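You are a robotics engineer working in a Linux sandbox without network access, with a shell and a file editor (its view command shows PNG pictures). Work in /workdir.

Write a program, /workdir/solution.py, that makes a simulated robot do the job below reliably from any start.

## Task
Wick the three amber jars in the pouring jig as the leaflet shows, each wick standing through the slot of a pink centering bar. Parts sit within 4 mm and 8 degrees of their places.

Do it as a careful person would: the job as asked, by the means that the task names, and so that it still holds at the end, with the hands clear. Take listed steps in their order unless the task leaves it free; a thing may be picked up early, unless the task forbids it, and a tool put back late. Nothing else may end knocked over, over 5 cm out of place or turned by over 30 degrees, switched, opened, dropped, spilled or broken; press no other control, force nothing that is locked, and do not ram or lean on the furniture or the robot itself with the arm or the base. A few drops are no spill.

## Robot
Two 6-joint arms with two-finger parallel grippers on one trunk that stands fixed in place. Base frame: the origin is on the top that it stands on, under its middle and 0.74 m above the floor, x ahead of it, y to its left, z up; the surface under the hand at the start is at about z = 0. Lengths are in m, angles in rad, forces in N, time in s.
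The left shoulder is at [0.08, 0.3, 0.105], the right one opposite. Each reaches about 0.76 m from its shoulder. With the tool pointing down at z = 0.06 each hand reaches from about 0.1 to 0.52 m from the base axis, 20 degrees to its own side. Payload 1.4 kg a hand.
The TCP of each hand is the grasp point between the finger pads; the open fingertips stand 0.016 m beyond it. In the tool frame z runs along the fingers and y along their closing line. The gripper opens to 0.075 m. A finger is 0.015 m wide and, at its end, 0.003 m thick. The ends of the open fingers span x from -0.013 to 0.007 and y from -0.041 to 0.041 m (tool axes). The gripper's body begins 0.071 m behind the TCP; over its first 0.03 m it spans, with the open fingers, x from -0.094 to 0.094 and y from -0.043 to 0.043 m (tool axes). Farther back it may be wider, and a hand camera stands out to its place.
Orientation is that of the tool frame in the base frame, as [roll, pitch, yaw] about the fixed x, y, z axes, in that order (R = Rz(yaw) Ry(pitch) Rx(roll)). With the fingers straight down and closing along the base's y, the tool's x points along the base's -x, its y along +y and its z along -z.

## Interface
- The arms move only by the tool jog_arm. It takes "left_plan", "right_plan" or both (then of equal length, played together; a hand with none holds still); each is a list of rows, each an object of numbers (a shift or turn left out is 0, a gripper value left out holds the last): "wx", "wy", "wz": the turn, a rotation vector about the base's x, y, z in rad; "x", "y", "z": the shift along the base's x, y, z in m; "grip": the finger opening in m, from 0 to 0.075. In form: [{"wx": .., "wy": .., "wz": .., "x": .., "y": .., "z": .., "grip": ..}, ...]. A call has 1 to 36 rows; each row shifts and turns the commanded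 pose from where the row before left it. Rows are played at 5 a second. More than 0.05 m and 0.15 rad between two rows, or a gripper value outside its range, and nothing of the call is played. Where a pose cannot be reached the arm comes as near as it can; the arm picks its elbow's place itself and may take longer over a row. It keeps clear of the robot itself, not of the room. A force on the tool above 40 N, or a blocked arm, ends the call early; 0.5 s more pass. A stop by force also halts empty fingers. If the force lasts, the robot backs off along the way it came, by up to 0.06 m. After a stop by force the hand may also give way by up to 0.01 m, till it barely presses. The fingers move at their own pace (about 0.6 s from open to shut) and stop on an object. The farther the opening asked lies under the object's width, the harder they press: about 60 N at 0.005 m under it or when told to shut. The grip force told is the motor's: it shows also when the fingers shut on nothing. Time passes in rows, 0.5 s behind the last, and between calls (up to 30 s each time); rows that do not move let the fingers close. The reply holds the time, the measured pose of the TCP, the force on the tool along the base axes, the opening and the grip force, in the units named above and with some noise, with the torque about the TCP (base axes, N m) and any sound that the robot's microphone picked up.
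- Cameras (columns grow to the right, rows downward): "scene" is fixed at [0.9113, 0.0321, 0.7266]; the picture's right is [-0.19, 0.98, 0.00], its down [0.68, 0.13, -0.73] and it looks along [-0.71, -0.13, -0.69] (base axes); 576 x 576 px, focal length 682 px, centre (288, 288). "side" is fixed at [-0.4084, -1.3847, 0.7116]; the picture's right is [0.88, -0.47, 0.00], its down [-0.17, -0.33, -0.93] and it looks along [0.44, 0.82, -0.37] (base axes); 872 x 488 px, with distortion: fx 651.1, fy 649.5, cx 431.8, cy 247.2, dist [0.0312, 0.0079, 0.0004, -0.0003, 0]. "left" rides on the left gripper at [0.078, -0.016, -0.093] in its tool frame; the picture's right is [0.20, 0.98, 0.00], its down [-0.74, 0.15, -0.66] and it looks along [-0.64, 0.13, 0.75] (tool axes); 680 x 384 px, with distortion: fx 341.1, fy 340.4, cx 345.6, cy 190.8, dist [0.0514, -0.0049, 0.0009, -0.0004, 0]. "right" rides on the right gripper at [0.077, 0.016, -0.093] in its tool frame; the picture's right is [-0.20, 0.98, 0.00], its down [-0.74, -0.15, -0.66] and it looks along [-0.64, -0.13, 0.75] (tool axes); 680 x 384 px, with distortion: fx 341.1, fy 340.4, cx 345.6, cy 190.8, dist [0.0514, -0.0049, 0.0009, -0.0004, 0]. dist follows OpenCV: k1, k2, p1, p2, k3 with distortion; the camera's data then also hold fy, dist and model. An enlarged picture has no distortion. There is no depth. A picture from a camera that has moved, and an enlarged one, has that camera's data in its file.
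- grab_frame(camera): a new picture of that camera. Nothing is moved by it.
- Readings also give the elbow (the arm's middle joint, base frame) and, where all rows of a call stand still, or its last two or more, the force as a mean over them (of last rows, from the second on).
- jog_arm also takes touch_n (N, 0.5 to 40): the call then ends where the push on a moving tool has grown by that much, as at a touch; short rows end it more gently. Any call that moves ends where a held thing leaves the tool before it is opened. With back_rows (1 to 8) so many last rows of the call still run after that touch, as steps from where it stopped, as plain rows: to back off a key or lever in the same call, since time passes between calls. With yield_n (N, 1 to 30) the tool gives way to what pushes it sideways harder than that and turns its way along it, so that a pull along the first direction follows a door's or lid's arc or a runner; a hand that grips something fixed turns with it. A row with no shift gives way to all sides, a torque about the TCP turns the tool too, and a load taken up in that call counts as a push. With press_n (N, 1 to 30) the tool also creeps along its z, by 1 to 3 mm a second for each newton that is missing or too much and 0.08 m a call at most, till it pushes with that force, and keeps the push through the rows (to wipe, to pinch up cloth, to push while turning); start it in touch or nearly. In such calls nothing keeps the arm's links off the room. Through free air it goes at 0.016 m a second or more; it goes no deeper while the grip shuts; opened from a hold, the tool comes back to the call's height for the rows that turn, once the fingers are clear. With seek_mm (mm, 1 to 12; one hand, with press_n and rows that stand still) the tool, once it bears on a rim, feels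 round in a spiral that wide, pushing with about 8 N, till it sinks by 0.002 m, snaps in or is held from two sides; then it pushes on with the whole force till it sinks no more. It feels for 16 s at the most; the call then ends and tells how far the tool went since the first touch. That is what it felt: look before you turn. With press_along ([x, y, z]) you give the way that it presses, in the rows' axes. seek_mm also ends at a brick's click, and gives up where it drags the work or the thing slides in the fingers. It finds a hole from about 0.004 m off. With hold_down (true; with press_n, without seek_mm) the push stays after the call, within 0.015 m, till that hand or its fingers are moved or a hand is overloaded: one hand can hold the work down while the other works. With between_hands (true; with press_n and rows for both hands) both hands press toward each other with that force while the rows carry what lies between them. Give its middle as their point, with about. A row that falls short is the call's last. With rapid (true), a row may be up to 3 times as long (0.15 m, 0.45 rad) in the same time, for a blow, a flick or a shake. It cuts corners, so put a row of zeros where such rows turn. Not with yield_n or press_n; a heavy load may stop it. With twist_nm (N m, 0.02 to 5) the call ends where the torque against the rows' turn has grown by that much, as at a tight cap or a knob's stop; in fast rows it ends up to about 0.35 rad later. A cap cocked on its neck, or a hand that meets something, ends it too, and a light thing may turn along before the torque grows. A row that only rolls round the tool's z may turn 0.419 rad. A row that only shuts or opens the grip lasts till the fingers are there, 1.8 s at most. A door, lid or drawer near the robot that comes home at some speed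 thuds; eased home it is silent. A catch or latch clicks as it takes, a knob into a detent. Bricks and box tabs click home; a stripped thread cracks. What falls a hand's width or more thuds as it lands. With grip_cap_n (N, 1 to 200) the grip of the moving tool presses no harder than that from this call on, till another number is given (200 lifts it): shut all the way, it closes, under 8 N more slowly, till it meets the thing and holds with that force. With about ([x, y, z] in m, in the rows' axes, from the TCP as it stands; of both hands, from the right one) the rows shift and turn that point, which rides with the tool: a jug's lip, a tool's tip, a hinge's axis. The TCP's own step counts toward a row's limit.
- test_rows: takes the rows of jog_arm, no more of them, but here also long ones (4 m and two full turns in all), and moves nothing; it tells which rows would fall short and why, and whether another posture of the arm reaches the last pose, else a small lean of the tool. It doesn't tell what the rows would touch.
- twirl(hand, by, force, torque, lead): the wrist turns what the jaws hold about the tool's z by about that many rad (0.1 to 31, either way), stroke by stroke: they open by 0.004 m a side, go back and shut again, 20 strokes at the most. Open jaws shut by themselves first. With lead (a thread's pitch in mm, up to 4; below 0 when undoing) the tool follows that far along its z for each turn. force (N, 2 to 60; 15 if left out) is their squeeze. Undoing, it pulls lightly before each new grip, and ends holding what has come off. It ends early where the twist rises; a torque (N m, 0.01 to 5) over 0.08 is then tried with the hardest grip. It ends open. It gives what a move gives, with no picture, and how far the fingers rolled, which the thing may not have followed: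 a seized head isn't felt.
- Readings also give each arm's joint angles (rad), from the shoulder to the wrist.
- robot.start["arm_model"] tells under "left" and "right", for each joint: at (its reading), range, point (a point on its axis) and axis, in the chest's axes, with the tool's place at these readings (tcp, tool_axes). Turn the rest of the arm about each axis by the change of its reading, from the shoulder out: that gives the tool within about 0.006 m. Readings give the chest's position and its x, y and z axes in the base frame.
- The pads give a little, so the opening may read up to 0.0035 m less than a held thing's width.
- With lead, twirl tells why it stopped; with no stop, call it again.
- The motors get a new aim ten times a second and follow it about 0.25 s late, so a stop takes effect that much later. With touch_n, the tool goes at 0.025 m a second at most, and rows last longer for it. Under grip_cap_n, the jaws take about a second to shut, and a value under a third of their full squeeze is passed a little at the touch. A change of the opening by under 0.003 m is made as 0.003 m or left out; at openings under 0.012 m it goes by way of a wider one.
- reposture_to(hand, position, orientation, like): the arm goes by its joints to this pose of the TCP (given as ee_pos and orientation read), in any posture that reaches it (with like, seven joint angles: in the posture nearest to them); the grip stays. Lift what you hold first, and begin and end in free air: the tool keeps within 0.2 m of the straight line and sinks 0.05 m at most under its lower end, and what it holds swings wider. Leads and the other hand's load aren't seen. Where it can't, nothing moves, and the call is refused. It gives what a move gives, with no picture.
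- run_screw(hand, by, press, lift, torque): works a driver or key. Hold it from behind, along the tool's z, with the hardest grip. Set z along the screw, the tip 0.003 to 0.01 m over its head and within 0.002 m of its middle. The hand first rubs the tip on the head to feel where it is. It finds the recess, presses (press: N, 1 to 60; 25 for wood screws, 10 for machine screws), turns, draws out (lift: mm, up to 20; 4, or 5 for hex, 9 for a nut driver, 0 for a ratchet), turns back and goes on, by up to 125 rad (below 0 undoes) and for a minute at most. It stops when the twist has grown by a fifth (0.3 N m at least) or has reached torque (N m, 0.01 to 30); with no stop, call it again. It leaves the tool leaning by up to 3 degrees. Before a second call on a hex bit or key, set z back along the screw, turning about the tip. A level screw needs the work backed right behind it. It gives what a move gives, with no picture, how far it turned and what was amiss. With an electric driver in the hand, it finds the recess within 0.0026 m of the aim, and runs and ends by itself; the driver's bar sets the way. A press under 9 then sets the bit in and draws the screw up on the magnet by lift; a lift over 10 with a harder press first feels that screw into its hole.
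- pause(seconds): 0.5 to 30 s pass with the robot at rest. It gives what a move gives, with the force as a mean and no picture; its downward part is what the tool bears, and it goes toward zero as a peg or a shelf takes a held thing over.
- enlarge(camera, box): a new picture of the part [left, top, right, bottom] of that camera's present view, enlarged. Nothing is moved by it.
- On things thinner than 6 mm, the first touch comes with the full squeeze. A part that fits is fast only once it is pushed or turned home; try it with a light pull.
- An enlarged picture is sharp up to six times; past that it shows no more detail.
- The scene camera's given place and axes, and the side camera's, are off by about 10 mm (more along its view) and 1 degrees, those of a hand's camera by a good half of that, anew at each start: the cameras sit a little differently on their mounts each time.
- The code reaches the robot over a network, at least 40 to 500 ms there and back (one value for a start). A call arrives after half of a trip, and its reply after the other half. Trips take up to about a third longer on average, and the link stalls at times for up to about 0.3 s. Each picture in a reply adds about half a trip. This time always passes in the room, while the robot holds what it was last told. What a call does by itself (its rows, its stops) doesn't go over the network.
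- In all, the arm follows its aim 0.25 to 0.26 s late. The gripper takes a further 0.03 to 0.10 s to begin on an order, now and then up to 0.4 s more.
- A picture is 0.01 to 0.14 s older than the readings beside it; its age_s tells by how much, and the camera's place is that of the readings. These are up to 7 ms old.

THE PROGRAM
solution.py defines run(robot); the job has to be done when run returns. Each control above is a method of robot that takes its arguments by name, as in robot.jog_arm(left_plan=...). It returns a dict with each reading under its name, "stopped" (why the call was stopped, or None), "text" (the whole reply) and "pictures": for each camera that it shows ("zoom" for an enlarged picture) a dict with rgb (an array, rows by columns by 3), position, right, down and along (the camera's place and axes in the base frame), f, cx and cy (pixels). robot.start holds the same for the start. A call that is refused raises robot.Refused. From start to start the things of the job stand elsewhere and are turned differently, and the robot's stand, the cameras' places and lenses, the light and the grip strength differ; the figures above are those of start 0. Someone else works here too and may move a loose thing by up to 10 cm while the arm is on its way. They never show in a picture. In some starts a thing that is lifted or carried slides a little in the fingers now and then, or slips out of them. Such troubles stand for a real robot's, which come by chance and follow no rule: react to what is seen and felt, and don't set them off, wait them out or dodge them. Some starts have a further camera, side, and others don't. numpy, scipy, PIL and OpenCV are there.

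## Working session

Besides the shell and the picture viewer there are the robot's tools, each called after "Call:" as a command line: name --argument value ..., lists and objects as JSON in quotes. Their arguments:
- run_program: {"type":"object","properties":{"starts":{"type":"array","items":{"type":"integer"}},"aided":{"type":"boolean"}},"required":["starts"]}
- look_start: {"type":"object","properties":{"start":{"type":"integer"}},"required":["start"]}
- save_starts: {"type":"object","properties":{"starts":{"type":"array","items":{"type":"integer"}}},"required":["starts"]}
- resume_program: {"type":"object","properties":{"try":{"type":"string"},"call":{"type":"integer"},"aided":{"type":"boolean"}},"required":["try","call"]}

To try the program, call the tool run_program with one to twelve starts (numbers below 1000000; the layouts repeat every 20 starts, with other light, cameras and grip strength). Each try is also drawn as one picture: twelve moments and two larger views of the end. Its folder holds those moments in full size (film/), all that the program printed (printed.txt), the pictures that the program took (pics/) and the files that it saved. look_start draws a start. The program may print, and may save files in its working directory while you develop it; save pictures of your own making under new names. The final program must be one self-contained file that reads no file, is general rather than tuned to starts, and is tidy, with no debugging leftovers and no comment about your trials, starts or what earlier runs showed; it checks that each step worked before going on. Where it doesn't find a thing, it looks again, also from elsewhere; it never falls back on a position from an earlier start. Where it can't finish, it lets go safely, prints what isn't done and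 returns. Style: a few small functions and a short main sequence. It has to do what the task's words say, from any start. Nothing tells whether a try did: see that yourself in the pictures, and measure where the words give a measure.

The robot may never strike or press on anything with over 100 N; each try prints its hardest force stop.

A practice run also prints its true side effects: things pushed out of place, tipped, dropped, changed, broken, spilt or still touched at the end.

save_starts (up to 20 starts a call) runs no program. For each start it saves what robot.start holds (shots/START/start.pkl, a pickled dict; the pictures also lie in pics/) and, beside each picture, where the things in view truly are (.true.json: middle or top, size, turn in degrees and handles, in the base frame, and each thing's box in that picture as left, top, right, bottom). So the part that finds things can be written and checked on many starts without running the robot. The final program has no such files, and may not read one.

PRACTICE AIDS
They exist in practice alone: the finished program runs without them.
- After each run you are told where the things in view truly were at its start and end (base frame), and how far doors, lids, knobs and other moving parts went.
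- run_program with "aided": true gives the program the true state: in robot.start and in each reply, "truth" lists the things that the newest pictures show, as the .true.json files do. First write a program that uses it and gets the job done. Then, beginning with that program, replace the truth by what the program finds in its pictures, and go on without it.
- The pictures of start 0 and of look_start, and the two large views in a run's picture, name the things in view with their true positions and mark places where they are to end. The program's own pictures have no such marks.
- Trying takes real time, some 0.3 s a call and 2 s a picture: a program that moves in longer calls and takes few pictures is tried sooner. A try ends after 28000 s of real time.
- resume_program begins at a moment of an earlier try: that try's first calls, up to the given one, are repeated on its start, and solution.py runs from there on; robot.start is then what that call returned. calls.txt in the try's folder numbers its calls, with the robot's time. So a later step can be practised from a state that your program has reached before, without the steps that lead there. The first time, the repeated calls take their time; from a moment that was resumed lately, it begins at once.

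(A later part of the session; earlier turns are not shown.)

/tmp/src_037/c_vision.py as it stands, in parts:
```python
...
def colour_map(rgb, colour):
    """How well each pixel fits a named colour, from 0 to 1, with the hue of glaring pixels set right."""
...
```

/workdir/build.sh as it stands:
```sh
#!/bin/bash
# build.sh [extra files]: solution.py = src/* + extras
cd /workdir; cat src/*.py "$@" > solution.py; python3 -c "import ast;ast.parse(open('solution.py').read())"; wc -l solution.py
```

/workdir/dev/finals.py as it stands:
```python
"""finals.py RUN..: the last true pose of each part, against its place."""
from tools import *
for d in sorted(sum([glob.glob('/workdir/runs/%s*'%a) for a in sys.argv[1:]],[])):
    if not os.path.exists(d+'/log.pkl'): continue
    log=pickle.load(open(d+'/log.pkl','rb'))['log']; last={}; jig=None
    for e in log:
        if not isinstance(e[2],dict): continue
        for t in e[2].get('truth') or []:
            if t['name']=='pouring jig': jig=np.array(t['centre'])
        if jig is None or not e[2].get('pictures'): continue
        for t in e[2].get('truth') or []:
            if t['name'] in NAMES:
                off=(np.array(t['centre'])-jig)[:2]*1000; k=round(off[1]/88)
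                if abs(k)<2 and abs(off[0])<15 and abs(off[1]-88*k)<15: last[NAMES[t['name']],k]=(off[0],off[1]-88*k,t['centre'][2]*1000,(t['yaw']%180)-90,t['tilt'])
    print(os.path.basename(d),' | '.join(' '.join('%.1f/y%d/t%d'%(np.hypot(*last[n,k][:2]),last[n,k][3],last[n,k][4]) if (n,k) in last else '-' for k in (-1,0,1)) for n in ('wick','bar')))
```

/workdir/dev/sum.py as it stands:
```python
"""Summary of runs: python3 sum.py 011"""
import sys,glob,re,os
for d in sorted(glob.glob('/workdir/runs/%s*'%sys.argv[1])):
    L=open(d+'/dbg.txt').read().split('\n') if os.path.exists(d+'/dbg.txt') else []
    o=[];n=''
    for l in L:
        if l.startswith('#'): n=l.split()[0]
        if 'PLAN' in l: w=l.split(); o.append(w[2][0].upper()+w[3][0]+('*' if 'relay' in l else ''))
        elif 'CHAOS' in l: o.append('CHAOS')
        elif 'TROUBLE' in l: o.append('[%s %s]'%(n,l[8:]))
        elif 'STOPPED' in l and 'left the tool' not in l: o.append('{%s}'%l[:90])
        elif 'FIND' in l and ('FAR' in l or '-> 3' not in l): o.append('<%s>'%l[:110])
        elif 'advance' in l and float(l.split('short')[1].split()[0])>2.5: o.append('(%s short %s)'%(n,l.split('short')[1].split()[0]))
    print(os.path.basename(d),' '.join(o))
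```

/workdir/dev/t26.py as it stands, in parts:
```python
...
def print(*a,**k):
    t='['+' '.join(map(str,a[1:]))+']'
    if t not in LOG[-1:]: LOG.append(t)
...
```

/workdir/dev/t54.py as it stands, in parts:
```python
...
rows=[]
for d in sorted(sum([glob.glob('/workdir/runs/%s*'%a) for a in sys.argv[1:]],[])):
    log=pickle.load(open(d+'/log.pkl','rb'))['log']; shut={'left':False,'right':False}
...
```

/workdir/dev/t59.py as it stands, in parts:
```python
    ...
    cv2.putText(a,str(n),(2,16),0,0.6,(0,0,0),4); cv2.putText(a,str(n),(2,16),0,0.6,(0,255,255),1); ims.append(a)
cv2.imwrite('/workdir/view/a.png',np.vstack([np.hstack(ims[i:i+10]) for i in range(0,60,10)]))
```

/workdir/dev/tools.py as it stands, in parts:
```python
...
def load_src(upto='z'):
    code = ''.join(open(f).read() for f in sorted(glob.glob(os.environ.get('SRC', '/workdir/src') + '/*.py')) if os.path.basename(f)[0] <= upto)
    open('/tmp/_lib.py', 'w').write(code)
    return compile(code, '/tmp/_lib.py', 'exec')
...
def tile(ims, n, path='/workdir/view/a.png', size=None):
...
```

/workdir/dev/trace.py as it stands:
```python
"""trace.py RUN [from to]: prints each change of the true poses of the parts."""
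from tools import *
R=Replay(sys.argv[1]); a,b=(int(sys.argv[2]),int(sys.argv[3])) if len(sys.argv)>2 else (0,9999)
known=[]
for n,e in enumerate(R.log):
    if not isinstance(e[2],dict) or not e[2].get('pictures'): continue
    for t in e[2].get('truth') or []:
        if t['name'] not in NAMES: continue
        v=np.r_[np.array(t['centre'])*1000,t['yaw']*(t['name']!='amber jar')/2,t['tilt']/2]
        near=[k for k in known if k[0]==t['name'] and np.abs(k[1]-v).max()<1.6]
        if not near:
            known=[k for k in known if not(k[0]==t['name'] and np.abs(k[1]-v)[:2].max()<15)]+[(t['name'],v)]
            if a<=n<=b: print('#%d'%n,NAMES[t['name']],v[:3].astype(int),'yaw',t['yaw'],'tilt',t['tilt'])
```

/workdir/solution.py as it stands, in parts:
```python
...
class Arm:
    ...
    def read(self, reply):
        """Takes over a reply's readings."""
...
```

```bash
cd /workdir/dev; export OMP_NUM_THREADS=1; python3 sum.py 040; python3 finals.py 040; grep -H EASE ../runs/040_*/dbg.txt | cut -c9-; for d in ../runs/040_*; do echo $(basename $d) fixF $(grep -c "fix False" $d/dbg.txt) low: $(grep -oE "(jar|wick|bar) 0\.[0-4][0-9] [a-zA-Z]+" $d/dbg.txt | tr '\n' ';'); done; for s in 263 441 423; do python3 trace.py 040_start$s | head -8; done
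```

```text
040_start263 Rj Lj Rj [#145 a jar has been moved] Rj Rw Rw Lw Rb Rb Lb
040_start417 Lj Lj Rj Lw Rw Lw Rb Lb Rb
040_start423 Rj Lj [#110 a jar is not where it was] Lj Rj Rw Rw Lw Rb Rb Lb
040_start425 Lj Lj Lj Lw Lw Rw Rb Rb Lb
040_start437 Lj Lj Rj Lw Rw Lw Rb Lb Rb
040_start441 Lj [#37 a jar has been moved] Lj Rj Rj Rw Rw Rw Rb Rb Rb* Rb
040_start446 Lj Rj Lj Rw Rw Rw Rb Rb Rb
040_start453 Lj Lj Lj Lw Rw Lw Rb Rb Lb
040_start263 1.0/y1/t0 1.0/y0/t0 1.4/y-1/t2 | 1.0/y0/t0 1.0/y0/t0 1.4/y0/t0
040_start417 0.0/y-1/t0 0.0/y0/t1 1.4/y-1/t0 | 1.0/y0/t0 1.0/y0/t0 0.0/y0/t0
040_start423 0.0/y0/t0 1.0/y0/t0 1.0/y0/t1 | 1.0/y0/t0 1.0/y0/t0 1.4/y0/t0
040_start425 1.4/y0/t0 0.0/y1/t0 1.0/y1/t1 | 1.0/y0/t0 1.4/y0/t0 1.0/y0/t0
040_start437 0.0/y1/t0 1.0/y0/t0 1.0/y0/t0 | 1.0/y0/t0 1.4/y0/t0 1.4/y0/t0
040_start441 0.0/y-1/t0 1.0/y-1/t0 0.0/y-1/t1 | 1.0/y0/t0 1.0/y0/t0 1.0/y0/t0
040_start446 1.0/y0/t0 1.4/y-1/t0 1.0/y0/t0 | 1.0/y0/t0 1.0/y0/t0 1.0/y0/t0
040_start453 1.0/y-1/t0 1.0/y0/t0 0.0/y0/t0 | 1.0/y0/t0 1.0/y0/t0 1.0/y0/t0
040_start417/dbg.txt:#69   EASE [-0.3 -0.9 -4.6] moved [-0.1 -0.1  0.3] [ 0.5 -0.3  4.8]
040_start417/dbg.txt:#117   EASE [ 0.3  0.2 -4.9] moved [-0.2 -0.5  0.2] [-2.4  1.2  0.9]
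040_start437/dbg.txt:#120   EASE [ 1.3 -0.8 -5.5] moved [-0.1 -0.2  0.4] [-1.3  1.3  2.2]
040_start453/dbg.txt:#419   EASE [-1.9 -3.9 -1.6] moved [-0.2  0.4  0. ] [-0.9 -1.3  1.2]
040_start263 fixF 8 low: wick 0.48 err;wick 0.48 err;
040_start417 fixF 10 low:
040_start423 fixF 8 low: jar 0.49 err;jar 0.13 FAR;
040_start425 fixF 10 low:
040_start437 fixF 10 low:
040_start441 fixF 14 low:
040_start446 fixF 9 low:
040_start453 fixF 10 low:
#3 jar [135   8  30] yaw 134.0 tilt 0
#3 wick [345  15  58] yaw -82.0 tilt 0
#3 bar [ 266 -240   20] yaw -179.0 tilt 0
#3 jar [332  92  42] yaw 72.0 tilt 0
#3 wick [345 -45  58] yaw -100.0 tilt 0
#3 bar [ 147 -169    8] yaw 83.0 tilt 0
#3 jar [428 -56  42] yaw -100.0 tilt 0
#3 wick [ 345 -105   58] yaw -87.0 tilt 0
#3 jar [313 177  42] yaw 3.0 tilt 0
#3 wick [395 -35  58] yaw -82.0 tilt 0
#3 bar [ 190 -126   11] yaw -145.0 tilt 8
#3 jar [449  36  42] yaw -156.0 tilt 0
#3 wick [395 -95  58] yaw -100.0 tilt 0
#3 bar [ 193 -331   12] yaw -43.0 tilt 90
#3 jar [ 471 -124   42] yaw -139.0 tilt 0
#3 wick [ 395 -155   58] yaw -87.0 tilt 0
#3 jar [135   8  30] yaw 134.0 tilt 0
#3 wick [345  15  58] yaw -82.0 tilt 0
#3 bar [ 266 -240   20] yaw -179.0 tilt 0
#3 jar [332  92  42] yaw 72.0 tilt 0
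#3 wick [345 -45  58] yaw -100.0 tilt 0
#3 bar [ 147 -169    8] yaw 83.0 tilt 0
#3 jar [428 -56  42] yaw -100.0 tilt 0
#3 wick [ 345 -105   58] yaw -87.0 tilt 0
```

```bash
cd /workdir; ./build.sh; rm -rf /tmp/src_040; cp -r src /tmp/src_040; cp solution.py /tmp/solution_040.py; grep -nE "truth|open\(|dbg|pickle|print\(|import |start [0-9]|run [0-9]|TODO" solution.py; python3 -m pyflakes solution.py 2>&1 | head; python3 - <<'EOF'
import ast,re
s=open('/workdir/solution.py').read(); t=ast.parse(s)
names=[n.name for n in ast.walk(t) if isinstance(n,(ast.FunctionDef,ast.ClassDef))]+[x.id for n in t.body if isinstance(n,ast.Assign) for g in n.targets for x in ast.walk(g) if isinstance(x,ast.Name)]
print('unused',[n for n in set(names) if len(re.findall(r'\b%s\b'%n,s))<2])
L=sorted(((n.end_lineno-n.lineno+1,n.name) for n in ast.walk(t) if isinstance(n,ast.FunctionDef)),reverse=True); print(len(L),L[:8])
EOF
md5sum solution.py; ls runs | sed 's/.*start//' | sort -n | uniq | awk '$1>=500' | tr '\n' ' '
```

```text
1720 solution.py
7:import itertools
8:from collections import defaultdict, namedtuple
10:import cv2
11:import numpy as np
12:from numpy.linalg import inv, norm
13:from scipy.spatial import ConvexHull
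14:from scipy.spatial.transform import Rotation
1555:def is_open(arm, jar):
1591:        thing.local, thing.sure = thing.T @ turned((0 if is_open(arm, thing) else 180, 0, 0)), True
1695:        print('Trouble:', trouble)
1713:        print(f'Not done: {left} of the 3 {kind.name}s not in place.' if left else f'All {kind.name}s are in place.')
python3.13: No module named pyflakes
unused []
162 [(28, 'search'), (28, 'refine'), (27, '__init__'), (25, 'fix'), (24, 'scan'), (24, 'line_up'), (23, 'find'), (21, 'travel')]
8115a12ad2c67d3700cf673f7bed1262  solution.py
```

Call:
run_program --starts '[500,501,502,503,504,505,506,507]'

```text
start 500: the program ran to its end; ended at 747 s after 686 calls; force stops 0; side effects: none; picture: runs/041_start500/film.png
truly, at the start (base frame, m): amber jar middle [0.291, 0.152, 0.042], turned -158.0 degrees; wooden wick middle [0.395, -0.035, 0.058], turned -82.0 degrees; centering bar middle [0.224, -0.346, 0.012], turned -9.0 degrees; amber jar middle [0.385, 0.13, 0.042], turned -90.0 degrees; wooden wick middle [0.395, -0.095, 0.058], turned -100.0 degrees; centering bar middle [0.331, -0.295, 0.02], turned -88.0 degrees; amber jar middle [0.405, 0.04, 0.042], turned -90.0 degrees; wooden wick middle [0.395, -0.155, 0.058], turned -87.0 degrees; centering bar middle [0.462, -0.291, 0.02], turned -27.0 degrees; yellow tea towel middle [0.363, -0.492, 0.008], its own corners [[0.211, -0.447, 0.001], [0.213, -0.578, 0.001], [0.258, -0.537, 0.006], [0.424, -0.384, 0.001]], 35% lying open; wicking board middle [0.355, -0.07, 0.01], turned -90.0 degrees; pouring jig middle [0.28, -0.07, 0.023], turned -90.0 degrees; leaflet middle [0.636, -0.065, 0.133], turned -91.0 degrees
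truly, at the end (base frame, m): amber jar middle [0.28, -0.069, 0.048], turned 179.0 degrees; wooden wick middle [0.28, 0.018, 0.069], turned -89.0 degrees; centering bar middle [0.281, 0.017, 0.081], turned 90.0 degrees; amber jar middle [0.28, 0.017, 0.048], turned -111.0 degrees; wooden wick middle [0.28, -0.068, 0.069], turned -93.0 degrees; centering bar middle [0.281, -0.158, 0.081], turned -93.0 degrees; amber jar middle [0.281, -0.158, 0.048], turned -112.0 degrees; wooden wick middle [0.281, -0.158, 0.069], turned -91.0 degrees; centering bar middle [0.28, -0.069, 0.081], turned 88.0 degrees; yellow tea towel middle [0.363, -0.492, 0.008], its own corners [[0.211, -0.447, 0.001], [0.213, -0.578, 0.001], [0.258, -0.537, 0.006], [0.424, -0.384, 0.001]], 35% lying open; wicking board middle [0.355, -0.07, 0.01], turned -90.0 degrees; pouring jig middle [0.28, -0.07, 0.023], turned -90.0 degrees; leaflet middle [0.636, -0.065, 0.133], turned -91.0 degrees
All jars are in place.
All wicks are in place.
All bars are in place.

start 501: the program ran to its end; ended at 784 s after 728 calls; force stops 0; side effects: none; picture: runs/041_start501/film.png
truly, at the start (base frame, m): amber jar middle [0.313, 0.177, 0.042], turned 3.0 degrees; wooden wick middle [0.395, -0.035, 0.058], turned -82.0 degrees; centering bar middle [0.19, -0.126, 0.011], turned -145.0 degrees; amber jar middle [0.449, 0.036, 0.042], turned -156.0 degrees; wooden wick middle [0.395, -0.095, 0.058], turned -100.0 degrees; centering bar middle [0.193, -0.331, 0.012], turned -43.0 degrees; amber jar middle [0.471, -0.124, 0.042], turned -139.0 degrees; wooden wick middle [0.395, -0.155, 0.058], turned -87.0 degrees; centering bar middle [0.44, -0.224, 0.02], turned -2.0 degrees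; yellow tea towel middle [0.363, -0.492, 0.008], its own corners [[0.211, -0.447, 0.001], [0.213, -0.578, 0.001], [0.258, -0.537, 0.006], [0.424, -0.384, 0.001]], 35% lying open; wicking board middle [0.355, -0.07, 0.01], turned -90.0 degrees; pouring jig middle [0.28, -0.07, 0.023], turned -90.0 degrees; leaflet middle [0.63, -0.086, 0.133], turned -92.0 degrees; orange t-shirt middle [0.131, 0.628, 0.032], its own corners (two of the hem, then the upper outer ends) [[0.135, 0.549, 0.001], [0.127, 0.621, 0.001], [0.229, 0.677, 0.001], [0.054, 0.573, 0.001]], the middle of its top edge [0.153, 0.712, 0.005], 20% lying open
truly, at the end (base frame, m): amber jar middle [0.28, 0.017, 0.048], turned -33.0 degrees; wooden wick middle [0.279, 0.018, 0.069], turned -89.0 degrees; centering bar middle [0.28, -0.159, 0.081], turned -90.0 degrees; amber jar middle [0.28, -0.071, 0.048], turned -153.0 degrees; wooden wick middle [0.28, -0.07, 0.069], turned -89.0 degrees; centering bar middle [0.28, 0.017, 0.081], turned 90.0 degrees; amber jar middle [0.281, -0.159, 0.048], turned -117.0 degrees; wooden wick middle [0.281, -0.159, 0.069], turned -91.0 degrees; centering bar middle [0.28, -0.071, 0.081], turned 90.0 degrees; yellow tea towel middle [0.363, -0.492, 0.008], its own corners [[0.211, -0.447, 0.001], [0.213, -0.578, 0.001], [0.258, -0.537, 0.006], [0.424, -0.384, 0.001]], 35% lying open; wicking board middle [0.355, -0.07, 0.01], turned -90.0 degrees; leaflet middle [0.63, -0.086, 0.133], turned -92.0 degrees; pouring jig middle [0.28, -0.07, 0.023], turned -90.0 degrees
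All jars are in place.
All wicks are in place.
All bars are in place.

start 502: the program ran to its end; ended at 1844 s after 1054 calls; force stops 0; side effects: none; picture: runs/041_start502/film.png
truly, at the start (base frame, m): amber jar middle [0.285, 0.18, 0.042], turned -90.0 degrees; wooden wick middle [0.395, 0.015, 0.058], turned -82.0 degrees; centering bar middle [0.252, -0.304, 0.008], turned 0.0 degrees; amber jar middle [0.391, 0.121, 0.042], turned 41.0 degrees; wooden wick middle [0.395, -0.045, 0.058], turned -100.0 degrees; centering bar middle [0.242, -0.223, 0.02], turned 106.0 degrees; amber jar middle [0.476, 0.134, 0.042], turned -1.0 degrees; wooden wick middle [0.395, -0.105, 0.058], turned -87.0 degrees; centering bar middle [0.478, -0.242, 0.02], turned 62.0 degrees; yellow tea towel middle [0.363, -0.442, 0.008], its own corners [[0.211, -0.397, 0.001], [0.213, -0.528, 0.001], [0.258, -0.487, 0.006], [0.424, -0.334, 0.001]], 35% lying open; wicking board middle [0.355, -0.02, 0.01], turned -90.0 degrees; pouring jig middle [0.28, -0.02, 0.023], turned -90.0 degrees; leaflet middle [0.628, -0.031, 0.133], turned -89.0 degrees
truly, at the end (base frame, m): amber jar middle [0.28, -0.109, 0.048], turned -120.0 degrees; wooden wick middle [0.281, 0.068, 0.069], turned -90.0 degrees; centering bar middle [0.28, 0.067, 0.081], turned 90.0 degrees; amber jar middle [0.28, 0.067, 0.048], turned 62.0 degrees; wooden wick middle [0.281, -0.109, 0.069], turned -90.0 degrees; centering bar middle [0.28, -0.021, 0.081], turned 90.0 degrees; amber jar middle [0.28, -0.021, 0.048], turned -60.0 degrees; wooden wick middle [0.28, -0.02, 0.069], turned -90.0 degrees; centering bar middle [0.28, -0.109, 0.081], turned 90.0 degrees; yellow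 tea towel middle [0.363, -0.442, 0.008], its own corners [[0.211, -0.397, 0.001], [0.213, -0.528, 0.001], [0.258, -0.487, 0.006], [0.424, -0.334, 0.001]], 35% lying open; wicking board middle [0.355, -0.02, 0.01], turned -90.0 degrees; leaflet middle [0.628, -0.031, 0.133], turned -89.0 degrees; pouring jig middle [0.28, -0.02, 0.023], turned -90.0 degrees
Trouble: a jar is not where it was
Trouble: a bar has been moved
Trouble: a bar has been moved
Trouble: a bar has been moved
Trouble: a bar has been moved
Trouble: a bar is not where it was
Trouble: a bar is not where it was
Trouble: a bar is not to be seen
Trouble: a bar is not where it was
All jars are in place.
All wicks are in place.
All bars are in place.

start 503: the program ran to its end; ended at 604 s after 601 calls; force stops 0; side effects: none; picture: runs/041_start503/film.png
truly, at the start (base frame, m): amber jar middle [0.135, 0.008, 0.03], turned 134.0 degrees; wooden wick middle [0.345, 0.015, 0.058], turned -82.0 degrees; centering bar middle [0.266, -0.24, 0.02], turned -179.0 degrees; amber jar middle [0.332, 0.092, 0.042], turned 72.0 degrees; wooden wick middle [0.345, -0.045, 0.058], turned -100.0 degrees; centering bar middle [0.147, -0.169, 0.008], turned 83.0 degrees; amber jar middle [0.428, -0.056, 0.042], turned -100.0 degrees; wooden wick middle [0.345, -0.105, 0.058], turned -87.0 degrees; centering bar middle [0.409, -0.23, 0.02], turned -99.0 degrees; yellow tea towel middle [0.313, -0.442, 0.008], its own corners [[0.161, -0.397, 0.001], [0.163, -0.528, 0.001], [0.208, -0.487, 0.006], [0.374, -0.334, 0.001]], 35% lying open; wicking board middle [0.305, -0.02, 0.01], turned -90.0 degrees; leaflet middle [0.58, -0.034, 0.133], turned -91.0 degrees; pouring jig middle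 [0.23, -0.02, 0.023], turned -90.0 degrees
truly, at the end (base frame, m): amber jar middle [0.23, -0.109, 0.048], turned 90.0 degrees; wooden wick middle [0.229, 0.068, 0.069], turned -93.0 degrees; centering bar middle [0.231, -0.109, 0.081], turned -90.0 degrees; amber jar middle [0.231, 0.069, 0.048], turned 79.0 degrees; wooden wick middle [0.23, -0.108, 0.069], turned -90.0 degrees; centering bar middle [0.231, 0.069, 0.081], turned 89.0 degrees; amber jar middle [0.23, -0.021, 0.048], turned -110.0 degrees; wooden wick middle [0.231, -0.02, 0.069], turned -91.0 degrees; centering bar middle [0.23, -0.021, 0.081], turned -90.0 degrees; yellow tea towel middle [0.313, -0.442, 0.008], its own corners [[0.161, -0.397, 0.001], [0.163, -0.528, 0.001], [0.208, -0.487, 0.006], [0.374, -0.334, 0.001]], 35% lying open; wicking board middle [0.305, -0.02, 0.01], turned -90.0 degrees; leaflet middle [0.58, -0.034, 0.133], turned -91.0 degrees; pouring jig middle [0.23, -0.02, 0.023], turned -90.0 degrees
All jars are in place.
All wicks are in place.
All bars are in place.

start 504: the program ran to its end; ended at 907 s after 854 calls; force stops 0; side effects: none; picture: runs/041_start504/film.png
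truly, at the start (base frame, m): amber jar middle [0.338, 0.248, 0.042], turned 26.0 degrees; wooden wick middle [0.395, 0.065, 0.058], turned -82.0 degrees; centering bar middle [0.314, -0.213, 0.02], turned -158.0 degrees; amber jar middle [0.452, 0.184, 0.042], turned -140.0 degrees; wooden wick middle [0.395, 0.005, 0.058], turned -100.0 degrees; centering bar middle [0.201, -0.173, 0.015], turned -65.0 degrees; amber jar middle [0.483, 0.101, 0.042], turned -95.0 degrees; wooden wick middle [0.395, -0.055, 0.058], turned -87.0 degrees; centering bar middle [0.472, -0.227, 0.018], turned 68.0 degrees; yellow tea towel middle [0.363, -0.392, 0.008], its own corners [[0.211, -0.347, 0.001], [0.213, -0.478, 0.001], [0.258, -0.437, 0.006], [0.424, -0.284, 0.001]], 35% lying open; wicking board middle [0.355, 0.03, 0.01], turned -90.0 degrees; pouring jig middle [0.28, 0.03, 0.023], turned -90.0 degrees; leaflet middle [0.634, 0.02, 0.133], turned -89.0 degrees
truly, at the end (base frame, m): amber jar middle [0.28, 0.119, 0.048], turned -6.0 degrees; wooden wick middle [0.281, 0.119, 0.069], turned -88.0 degrees; centering bar middle [0.28, 0.119, 0.081], turned -90.0 degrees; amber jar middle [0.28, 0.03, 0.048], turned 180.0 degrees; wooden wick middle [0.28, 0.031, 0.069], turned -90.0 degrees; centering bar middle [0.28, -0.059, 0.081], turned -91.0 degrees; amber jar middle [0.28, -0.059, 0.048], turned -122.0 degrees; wooden wick middle [0.281, -0.058, 0.069], turned -91.0 degrees; centering bar middle [0.28, 0.03, 0.081], turned 91.0 degrees; yellow tea towel middle [0.363, -0.392, 0.008], its own corners [[0.211, -0.347, 0.001], [0.213, -0.478, 0.001], [0.258, -0.437, 0.006], [0.424, -0.284, 0.001]], 35% lying open; wicking board middle [0.355, 0.03, 0.01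], turned -90.0 degrees; leaflet middle [0.634, 0.02, 0.133], turned -89.0 degrees; pouring jig middle [0.28, 0.03, 0.023], turned -90.0 degrees
All jars are in place.
All wicks are in place.
All bars are in place.

start 505: the program ran to its end; ended at 616 s after 630 calls; force stops 0; side effects: none; picture: runs/041_start505/film.png
truly, at the start (base frame, m): amber jar middle [0.285, 0.23, 0.042], turned -90.0 degrees; wooden wick middle [0.395, 0.065, 0.058], turned -82.0 degrees; centering bar middle [0.306, -0.19, 0.02], turned -176.0 degrees; amber jar middle [0.455, 0.192, 0.042], turned 55.0 degrees; wooden wick middle [0.395, 0.005, 0.058], turned -100.0 degrees; centering bar middle [0.191, -0.209, 0.011], turned 50.0 degrees; amber jar middle [0.352, 0.315, 0.03], turned 85.0 degrees; wooden wick middle [0.395, -0.055, 0.058], turned -87.0 degrees; centering bar middle [0.412, -0.138, 0.02], turned 93.0 degrees; yellow tea towel middle [0.363, -0.392, 0.008], its own corners [[0.211, -0.347, 0.001], [0.213, -0.478, 0.001], [0.258, -0.437, 0.006], [0.424, -0.284, 0.001]], 35% lying open; wicking board middle [0.355, 0.03, 0.01], turned -90.0 degrees; pouring jig middle [0.28, 0.03, 0.023], turned -90.0 degrees; leaflet middle [0.63, -0.008, 0.133], turned -91.0 degrees
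truly, at the end (base frame, m): amber jar middle [0.28, 0.029, 0.048], turned -124.0 degrees; wooden wick middle [0.28, 0.118, 0.069], turned -91.0 degrees; centering bar middle [0.281, 0.029, 0.081], turned -90.0 degrees; amber jar middle [0.28, 0.119, 0.048], turned 15.0 degrees; wooden wick middle [0.28, 0.029, 0.069], turned -92.0 degrees; centering bar middle [0.28, 0.119, 0.081], turned 90.0 degrees; amber jar middle [0.28, -0.059, 0.048], turned 18.0 degrees; wooden wick middle [0.28, -0.058, 0.069], turned -90.0 degrees; centering bar middle [0.281, -0.059, 0.081], turned 90.0 degrees; yellow tea towel middle [0.363, -0.392, 0.008], its own corners [[0.211, -0.347, 0.001], [0.213, -0.478, 0.001], [0.258, -0.437, 0.006], [0.424, -0.284, 0.001]], 35% lying open; leaflet middle [0.63, -0.008, 0.133], turned -91.0 degrees; wicking board middle [0.355, 0.03, 0.01], turned -90.0 degrees; pouring jig middle [0.28, 0.03, 0.023], turned -90.0 degrees
All jars are in place.
All wicks are in place.
All bars are in place.

start 506: the program ran to its end; ended at 757 s after 650 calls; force stops 0; side effects: none; picture: runs/041_start506/film.png
truly, at the start (base frame, m): amber jar middle [0.299, 0.211, 0.03], turned 106.0 degrees; wooden wick middle [0.345, -0.035, 0.058], turned -82.0 degrees; centering bar middle [0.275, -0.282, 0.02], turned -119.0 degrees; amber jar middle [0.412, 0.07, 0.042], turned 21.0 degrees; wooden wick middle [0.345, -0.095, 0.058], turned -100.0 degrees; centering bar middle [0.176, -0.335, 0.015], turned -60.0 degrees; amber jar middle [0.426, -0.052, 0.042], turned -9.0 degrees; wooden wick middle [0.345, -0.155, 0.058], turned -87.0 degrees; centering bar middle [0.409, -0.33, 0.017], turned 66.0 degrees; yellow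 tea towel middle [0.313, -0.492, 0.008], its own corners [[0.161, -0.447, 0.001], [0.163, -0.578, 0.001], [0.208, -0.537, 0.006], [0.374, -0.384, 0.001]], 35% lying open; wicking board middle [0.305, -0.07, 0.01], turned -90.0 degrees; leaflet middle [0.575, -0.07, 0.133], turned -90.0 degrees; pouring jig middle [0.23, -0.07, 0.023], turned -90.0 degrees
truly, at the end (base frame, m): amber jar middle [0.23, -0.071, 0.048], turned 68.0 degrees; wooden wick middle [0.231, 0.018, 0.069], turned -91.0 degrees; centering bar middle [0.23, -0.071, 0.081], turned -90.0 degrees; amber jar middle [0.229, 0.019, 0.048], turned -12.0 degrees; wooden wick middle [0.23, -0.07, 0.069], turned -90.0 degrees; centering bar middle [0.23, 0.019, 0.081], turned 90.0 degrees; amber jar middle [0.23, -0.159, 0.048], turned 34.0 degrees; wooden wick middle [0.232, -0.158, 0.069], turned -90.0 degrees; centering bar middle [0.231, -0.159, 0.081], turned -90.0 degrees; yellow tea towel middle [0.313, -0.492, 0.008], its own corners [[0.161, -0.447, 0.001], [0.163, -0.578, 0.001], [0.208, -0.537, 0.006], [0.374, -0.384, 0.001]], 35% lying open; wicking board middle [0.305, -0.07, 0.01], turned -90.0 degrees; leaflet middle [0.575, -0.07, 0.133], turned -90.0 degrees; pouring jig middle [0.23, -0.07, 0.023], turned -90.0 degrees
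All jars are in place.
All wicks are in place.
All bars are in place.

start 507: the program ran to its end; ended at 811 s after 683 calls; force stops 0; side effects: none; picture: runs/041_start507/film.png
truly, at the start (base frame, m): amber jar middle [0.309, 0.304, 0.036], turned 78.0 degrees; wooden wick middle [0.395, 0.065, 0.058], turned -82.0 degrees; centering bar middle [0.338, -0.234, 0.016], turned 60.0 degrees; amber jar middle [0.474, -0.056, 0.042], turned -143.0 degrees; wooden wick middle [0.395, 0.005, 0.058], turned -100.0 degrees; centering bar middle [0.191, -0.033, 0.012], turned -94.0 degrees; amber jar middle [0.472, 0.176, 0.042], turned -180.0 degrees; wooden wick middle [0.395, -0.055, 0.058], turned -87.0 degrees; centering bar middle [0.476, -0.2, 0.02], turned 105.0 degrees; yellow tea towel middle [0.363, -0.392, 0.008], its own corners [[0.211, -0.347, 0.001], [0.213, -0.478, 0.001], [0.258, -0.437, 0.006], [0.424, -0.284, 0.001]], 35% lying open; wicking board middle [0.355, 0.03, 0.01], turned -90.0 degrees; pouring jig middle [0.28, 0.03, 0.023], turned -90.0 degrees; leaflet middle [0.632, 0.006, 0.133], turned -91.0 degrees
truly, at the end (base frame, m): amber jar middle [0.28, 0.029, 0.048], turned 12.0 degrees; wooden wick middle [0.28, 0.118, 0.069], turned -91.0 degrees; centering bar middle [0.281, 0.029, 0.081], turned 90.0 degrees; amber jar middle [0.28, -0.059, 0.048], turned -130.0 degrees; wooden wick middle [0.28, 0.03, 0.069], turned -90.0 degrees; centering bar middle [0.28, 0.119, 0.081], turned -90.0 degrees; amber jar middle [0.28, 0.119, 0.048], turned 140.0 degrees; wooden wick middle [0.28, -0.058, 0.069], turned -90.0 degrees; centering bar middle [0.28, -0.059, 0.081], turned -90.0 degrees; yellow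 tea towel middle [0.363, -0.392, 0.008], its own corners [[0.211, -0.347, 0.001], [0.213, -0.478, 0.001], [0.258, -0.437, 0.006], [0.424, -0.284, 0.001]], 35% lying open; wicking board middle [0.355, 0.03, 0.01], turned -90.0 degrees; leaflet middle [0.632, 0.006, 0.133], turned -91.0 degrees; pouring jig middle [0.28, 0.03, 0.023], turned -90.0 degrees
All jars are in place.
All wicks are in place.
All bars are in place.
```

View /workdir/runs/041_start502/film.png

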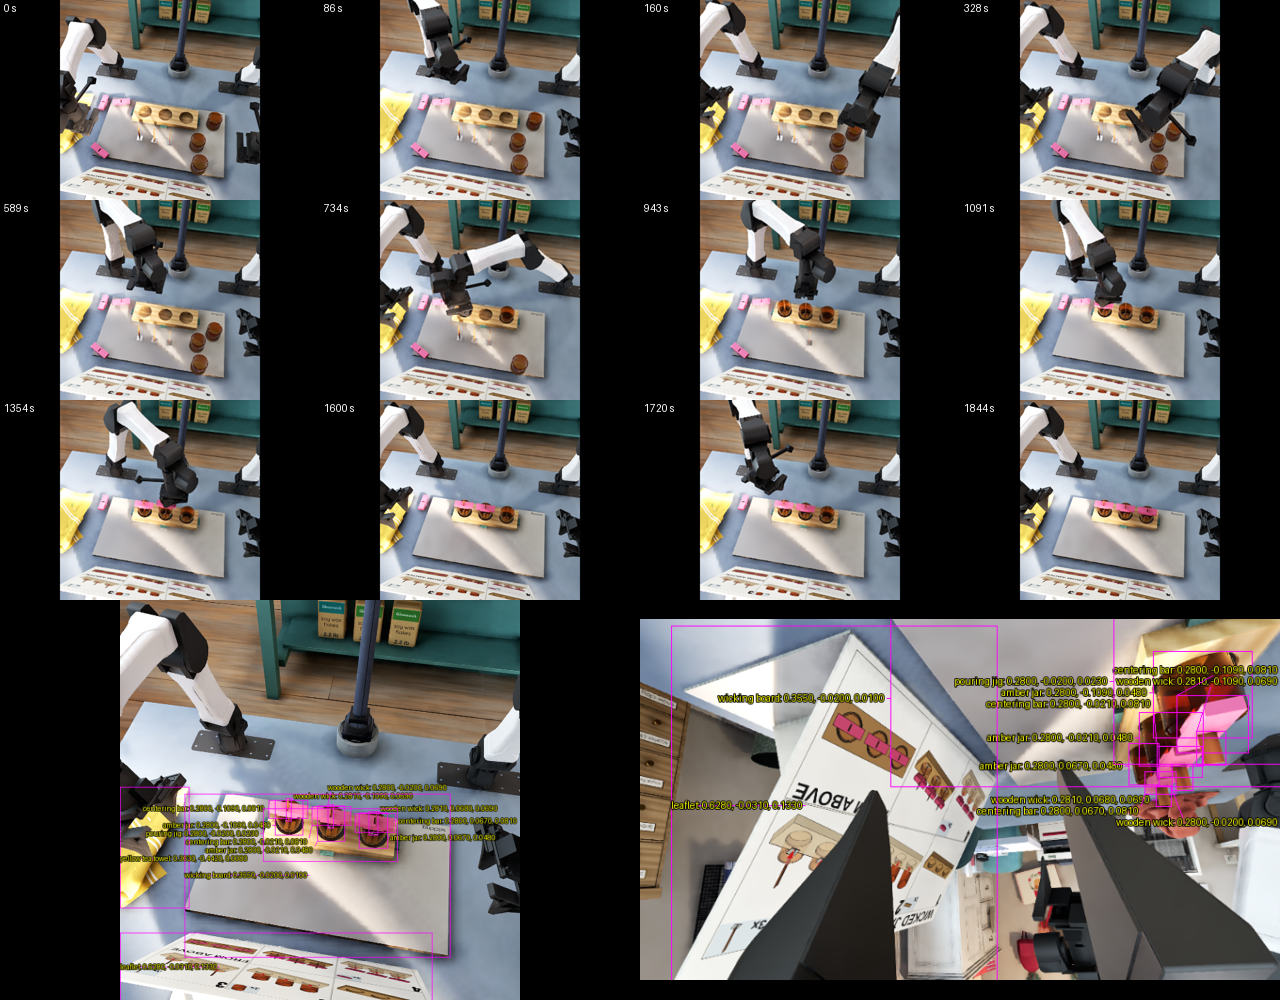

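```bash
cd /workdir; ls runs/041_start502 runs/041_start502/pics | head -20; ls runs/041_start502/pics/*.png | wc -l; head -5 runs/041_start502/calls.txt | cut -c1-200; cat dev/t45.py
```

```text
runs/041_start502:
calls.txt
film
film.png
pics
printed.txt
solution.py

runs/041_start502/pics:
000_left.json
000_left.png
000_right.json
000_right.png
000_scene.json
000_scene.png
000_side.json
000_side.png
006_left.json
006_left.png
008_left.json
369
1 5.2 s jog_arm
2 10.3 s jog_arm
3 11.7 s jog_arm
4 12.1 s grab_frame
5 13.8 s jog_arm
"""Finds in the pictures of an unlogged try, with the state of a logged try of the same start."""
from snap import *
import snap
def views_from(c,folder,names):
    out=[]
    for n,side in names:
        f=glob.glob(f'/workdir/runs/{folder}/pics/{n:03d}_*.png')[0]; p=json.load(open(f[:-4]+'.json')); p['rgb']=cv2.imread(f)[:,:,::-1]
        if side=='s': v=View(p,np.eye(4),c.scene,c.robot_parts(c.arms)); out.append(c.balanced(v,c.greys['scene'])); continue
        a=c.arms[side=='r']; nominal=inv(pose(c.robot.start[a.side+'_ee_pos'],Rotation.from_euler('xyz',c.robot.start[a.side+'_orientation']).as_matrix()))@camera_pose(a.lens)
        T=camera_pose(p)@inv(nominal); q=a.chain.solve(T,a.chain.frames)[0][0]
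        if norm(q-a.q)>1e-3: a.q=q; a.renew()
        v=c.balanced(View(p,a.mount,a.hand,a.parts(a.hand,a.gap)[:3]),c.greys[a.side])
        if 'zoom' not in f: c.fix(a,v,a.q); v.parent=a.hand
        out.append(v)
    return out
def tell(c,t): print(t.kind.name,(apply(inv(c.jig.T),t.T[:3,3])*1000).round(),'z',(inv(c.jig.T)@t.T)[:3,2],'x',(inv(c.jig.T)@t.T)[:3,0],t.level)
oid=snap.identify
def ident(cell,kind,hints,views):
    r=[]
    for T in hints:
        for t in candidates(cell,kind,T):
            s=fit_loosely(t,views,cell.solids()); r.append((s+plausibility(cell,t),t)); print('   %.2f %.2f'%(s,r[-1][0]),(apply(inv(cell.jig.T),T[:3,3])*1000).round(),end=' '); tell(cell,t)
    return max(r,key=lambda e:e[0])
snap.identify=ident
if __name__=='__main__':
  if sys.argv[1]=='203':
    R=load('027_start203'); c,_,_=rebuild(R,[s for s in R.snaps if s['n']==141][0]); c.robot.truth=None
    j=max(c.all(JARS),key=lambda t:t.T[0,3]); c.forget(j)
    for t,p in zip(c.all(JARS),c.places(JARS)): t.local=p
    vs=views_from(c,'026_start203',[(181,'l'),(182,'r'),(185,'r'),(186,'s'),(187,'l'),(188,'r'),(189,'s')])
  else:
    R=load('027_start207'); c,_,_=rebuild(R,[s for s in R.snaps if s['n']==279][0]); c.robot.truth=None
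    c.forget(min(c.all(WICKS),key=lambda t:t.T[1,3]))
    vs=views_from(c,'026_start207',[(355,'l'),(356,'r'),(360,'r'),(361,'s'),(362,'l'),(363,'r'),(364,'s')])
  known=list(c.things); find_all(c,vs,SPOTS[norm(SPOTS[:,:2]-c.doubted[-1][:2],axis=1)<.13])
  new=[t for t in c.things if t not in known]
  for t in new: tell(c,t)
  VIEWS[:]=vs[-3:]; tile(show(c,new),3,size=(600,400))
  Arm.may_go=lambda *a:True; k=new[0].kind
  try: snap.plan(c,k,*pending(c,k))
  except Trouble: pass
```

```bash
cd /workdir/dev; cat > t60.py <<'EOF'
import sys,glob,cv2,numpy as np,os
d=glob.glob('/workdir/runs/%s*'%sys.argv[1])[0]; fs=sorted(glob.glob(d+'/pics/*.png'),key=lambda f:int(os.path.basename(f).split('_')[0]))
a,b,k=map(int,sys.argv[2:5]); ims=[]
for f in [f for f in fs if a<=int(os.path.basename(f).split('_')[0])<=b][::k][:48]:
    im=cv2.imread(f); s=min(225/im.shape[1],160/im.shape[0]); im=cv2.resize(im,None,fx=s,fy=s,interpolation=cv2.INTER_AREA); o=np.zeros((160,225,3),np.uint8); o[:im.shape[0],:im.shape[1]]=im[:160,:225]
    t=os.path.basename(f)[:-4]; cv2.putText(o,t,(2,12),0,0.45,(0,0,0),3); cv2.putText(o,t,(2,12),0,0.45,(0,255,255),1); ims.append(o)
ims+=[ims[0]*0]*(-len(ims)%8); cv2.imwrite('/workdir/view/a.png',np.vstack([np.hstack(ims[i:i+8]) for i in range(0,len(ims),8)]))
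EOF
python3 t60.py 041_start502 15 100 1
```

```text
(no output)
```

View /workdir/view/a.png

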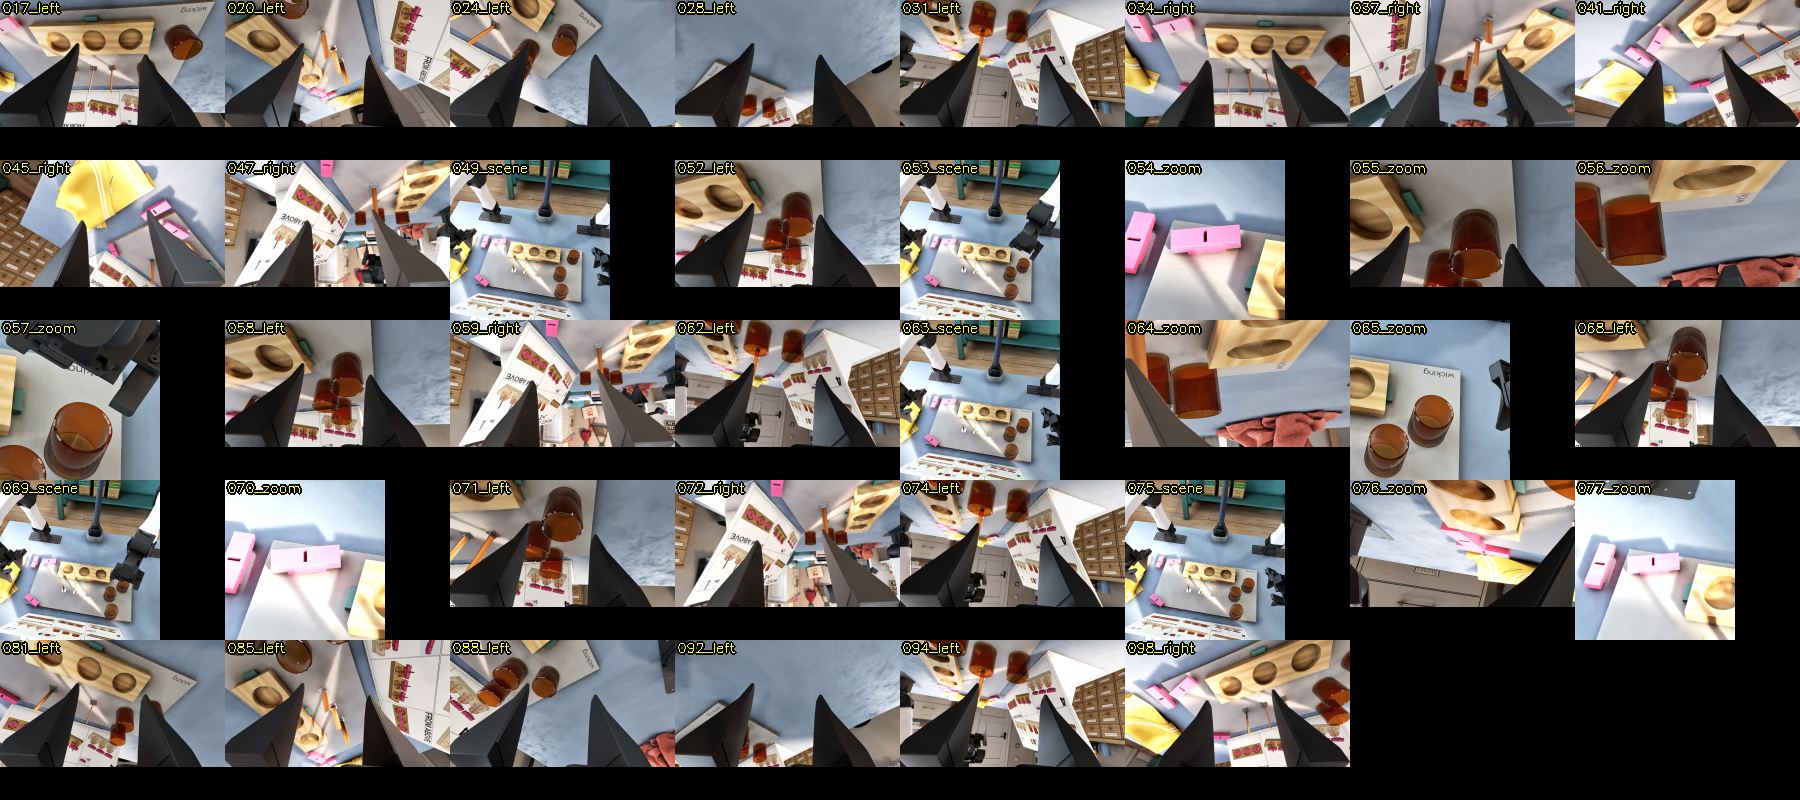

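```bash
cd /workdir/dev; cat > t61.py <<'EOF'
from tools import *
exec(load_src('c')); ims=[]
for n in sys.argv[2:]:
    f=glob.glob('/workdir/runs/%s/pics/%s_*.png'%(sys.argv[1],n))[0]; im=cv2.imread(f); rgb=cv2.GaussianBlur(im[:,:,::-1].astype(np.float32)/255,(0,0),0.6)
    hsv=cv2.cvtColor(rgb,cv2.COLOR_RGB2HSV); m=(hsv[...,0]>280)&(hsv[...,0]<335)&(hsv[...,1]>0.05)&(hsv[...,2]>0.8)
    print(n,m.sum(),'hue',np.percentile(hsv[m][:,0],(10,50,90)).round(),'sat',np.percentile(hsv[m][:,1]*100,(10,50,90)).round(),'val',np.percentile(hsv[m][:,2]*100,(10,50,90)).round())
    ims+=[im,cv2.cvtColor((colour_map(rgb,'pink')*255).astype(np.uint8),cv2.COLOR_GRAY2BGR)]
tile(ims,4,size=(450,330))
EOF
python3 t61.py 041_start502 054 070 077 053 034 045
```

```text
054 33895 hue [311. 315. 326.] sat [21. 25. 34.] val [ 99. 100. 100.]
070 23848 hue [299. 300. 328.] sat [ 5.  9. 29.] val [ 98. 100. 100.]
077 12291 hue [299. 301. 329.] sat [ 6.  9. 33.] val [ 97. 100. 100.]
053 2582 hue [300. 311. 329.] sat [ 7. 15. 47.] val [ 92.  98. 100.]
034 6680 hue [323. 326. 330.] sat [14. 19. 25.] val [95. 96. 97.]
045 4033 hue [319. 323. 333.] sat [16. 20. 55.] val [ 87. 100. 100.]
```

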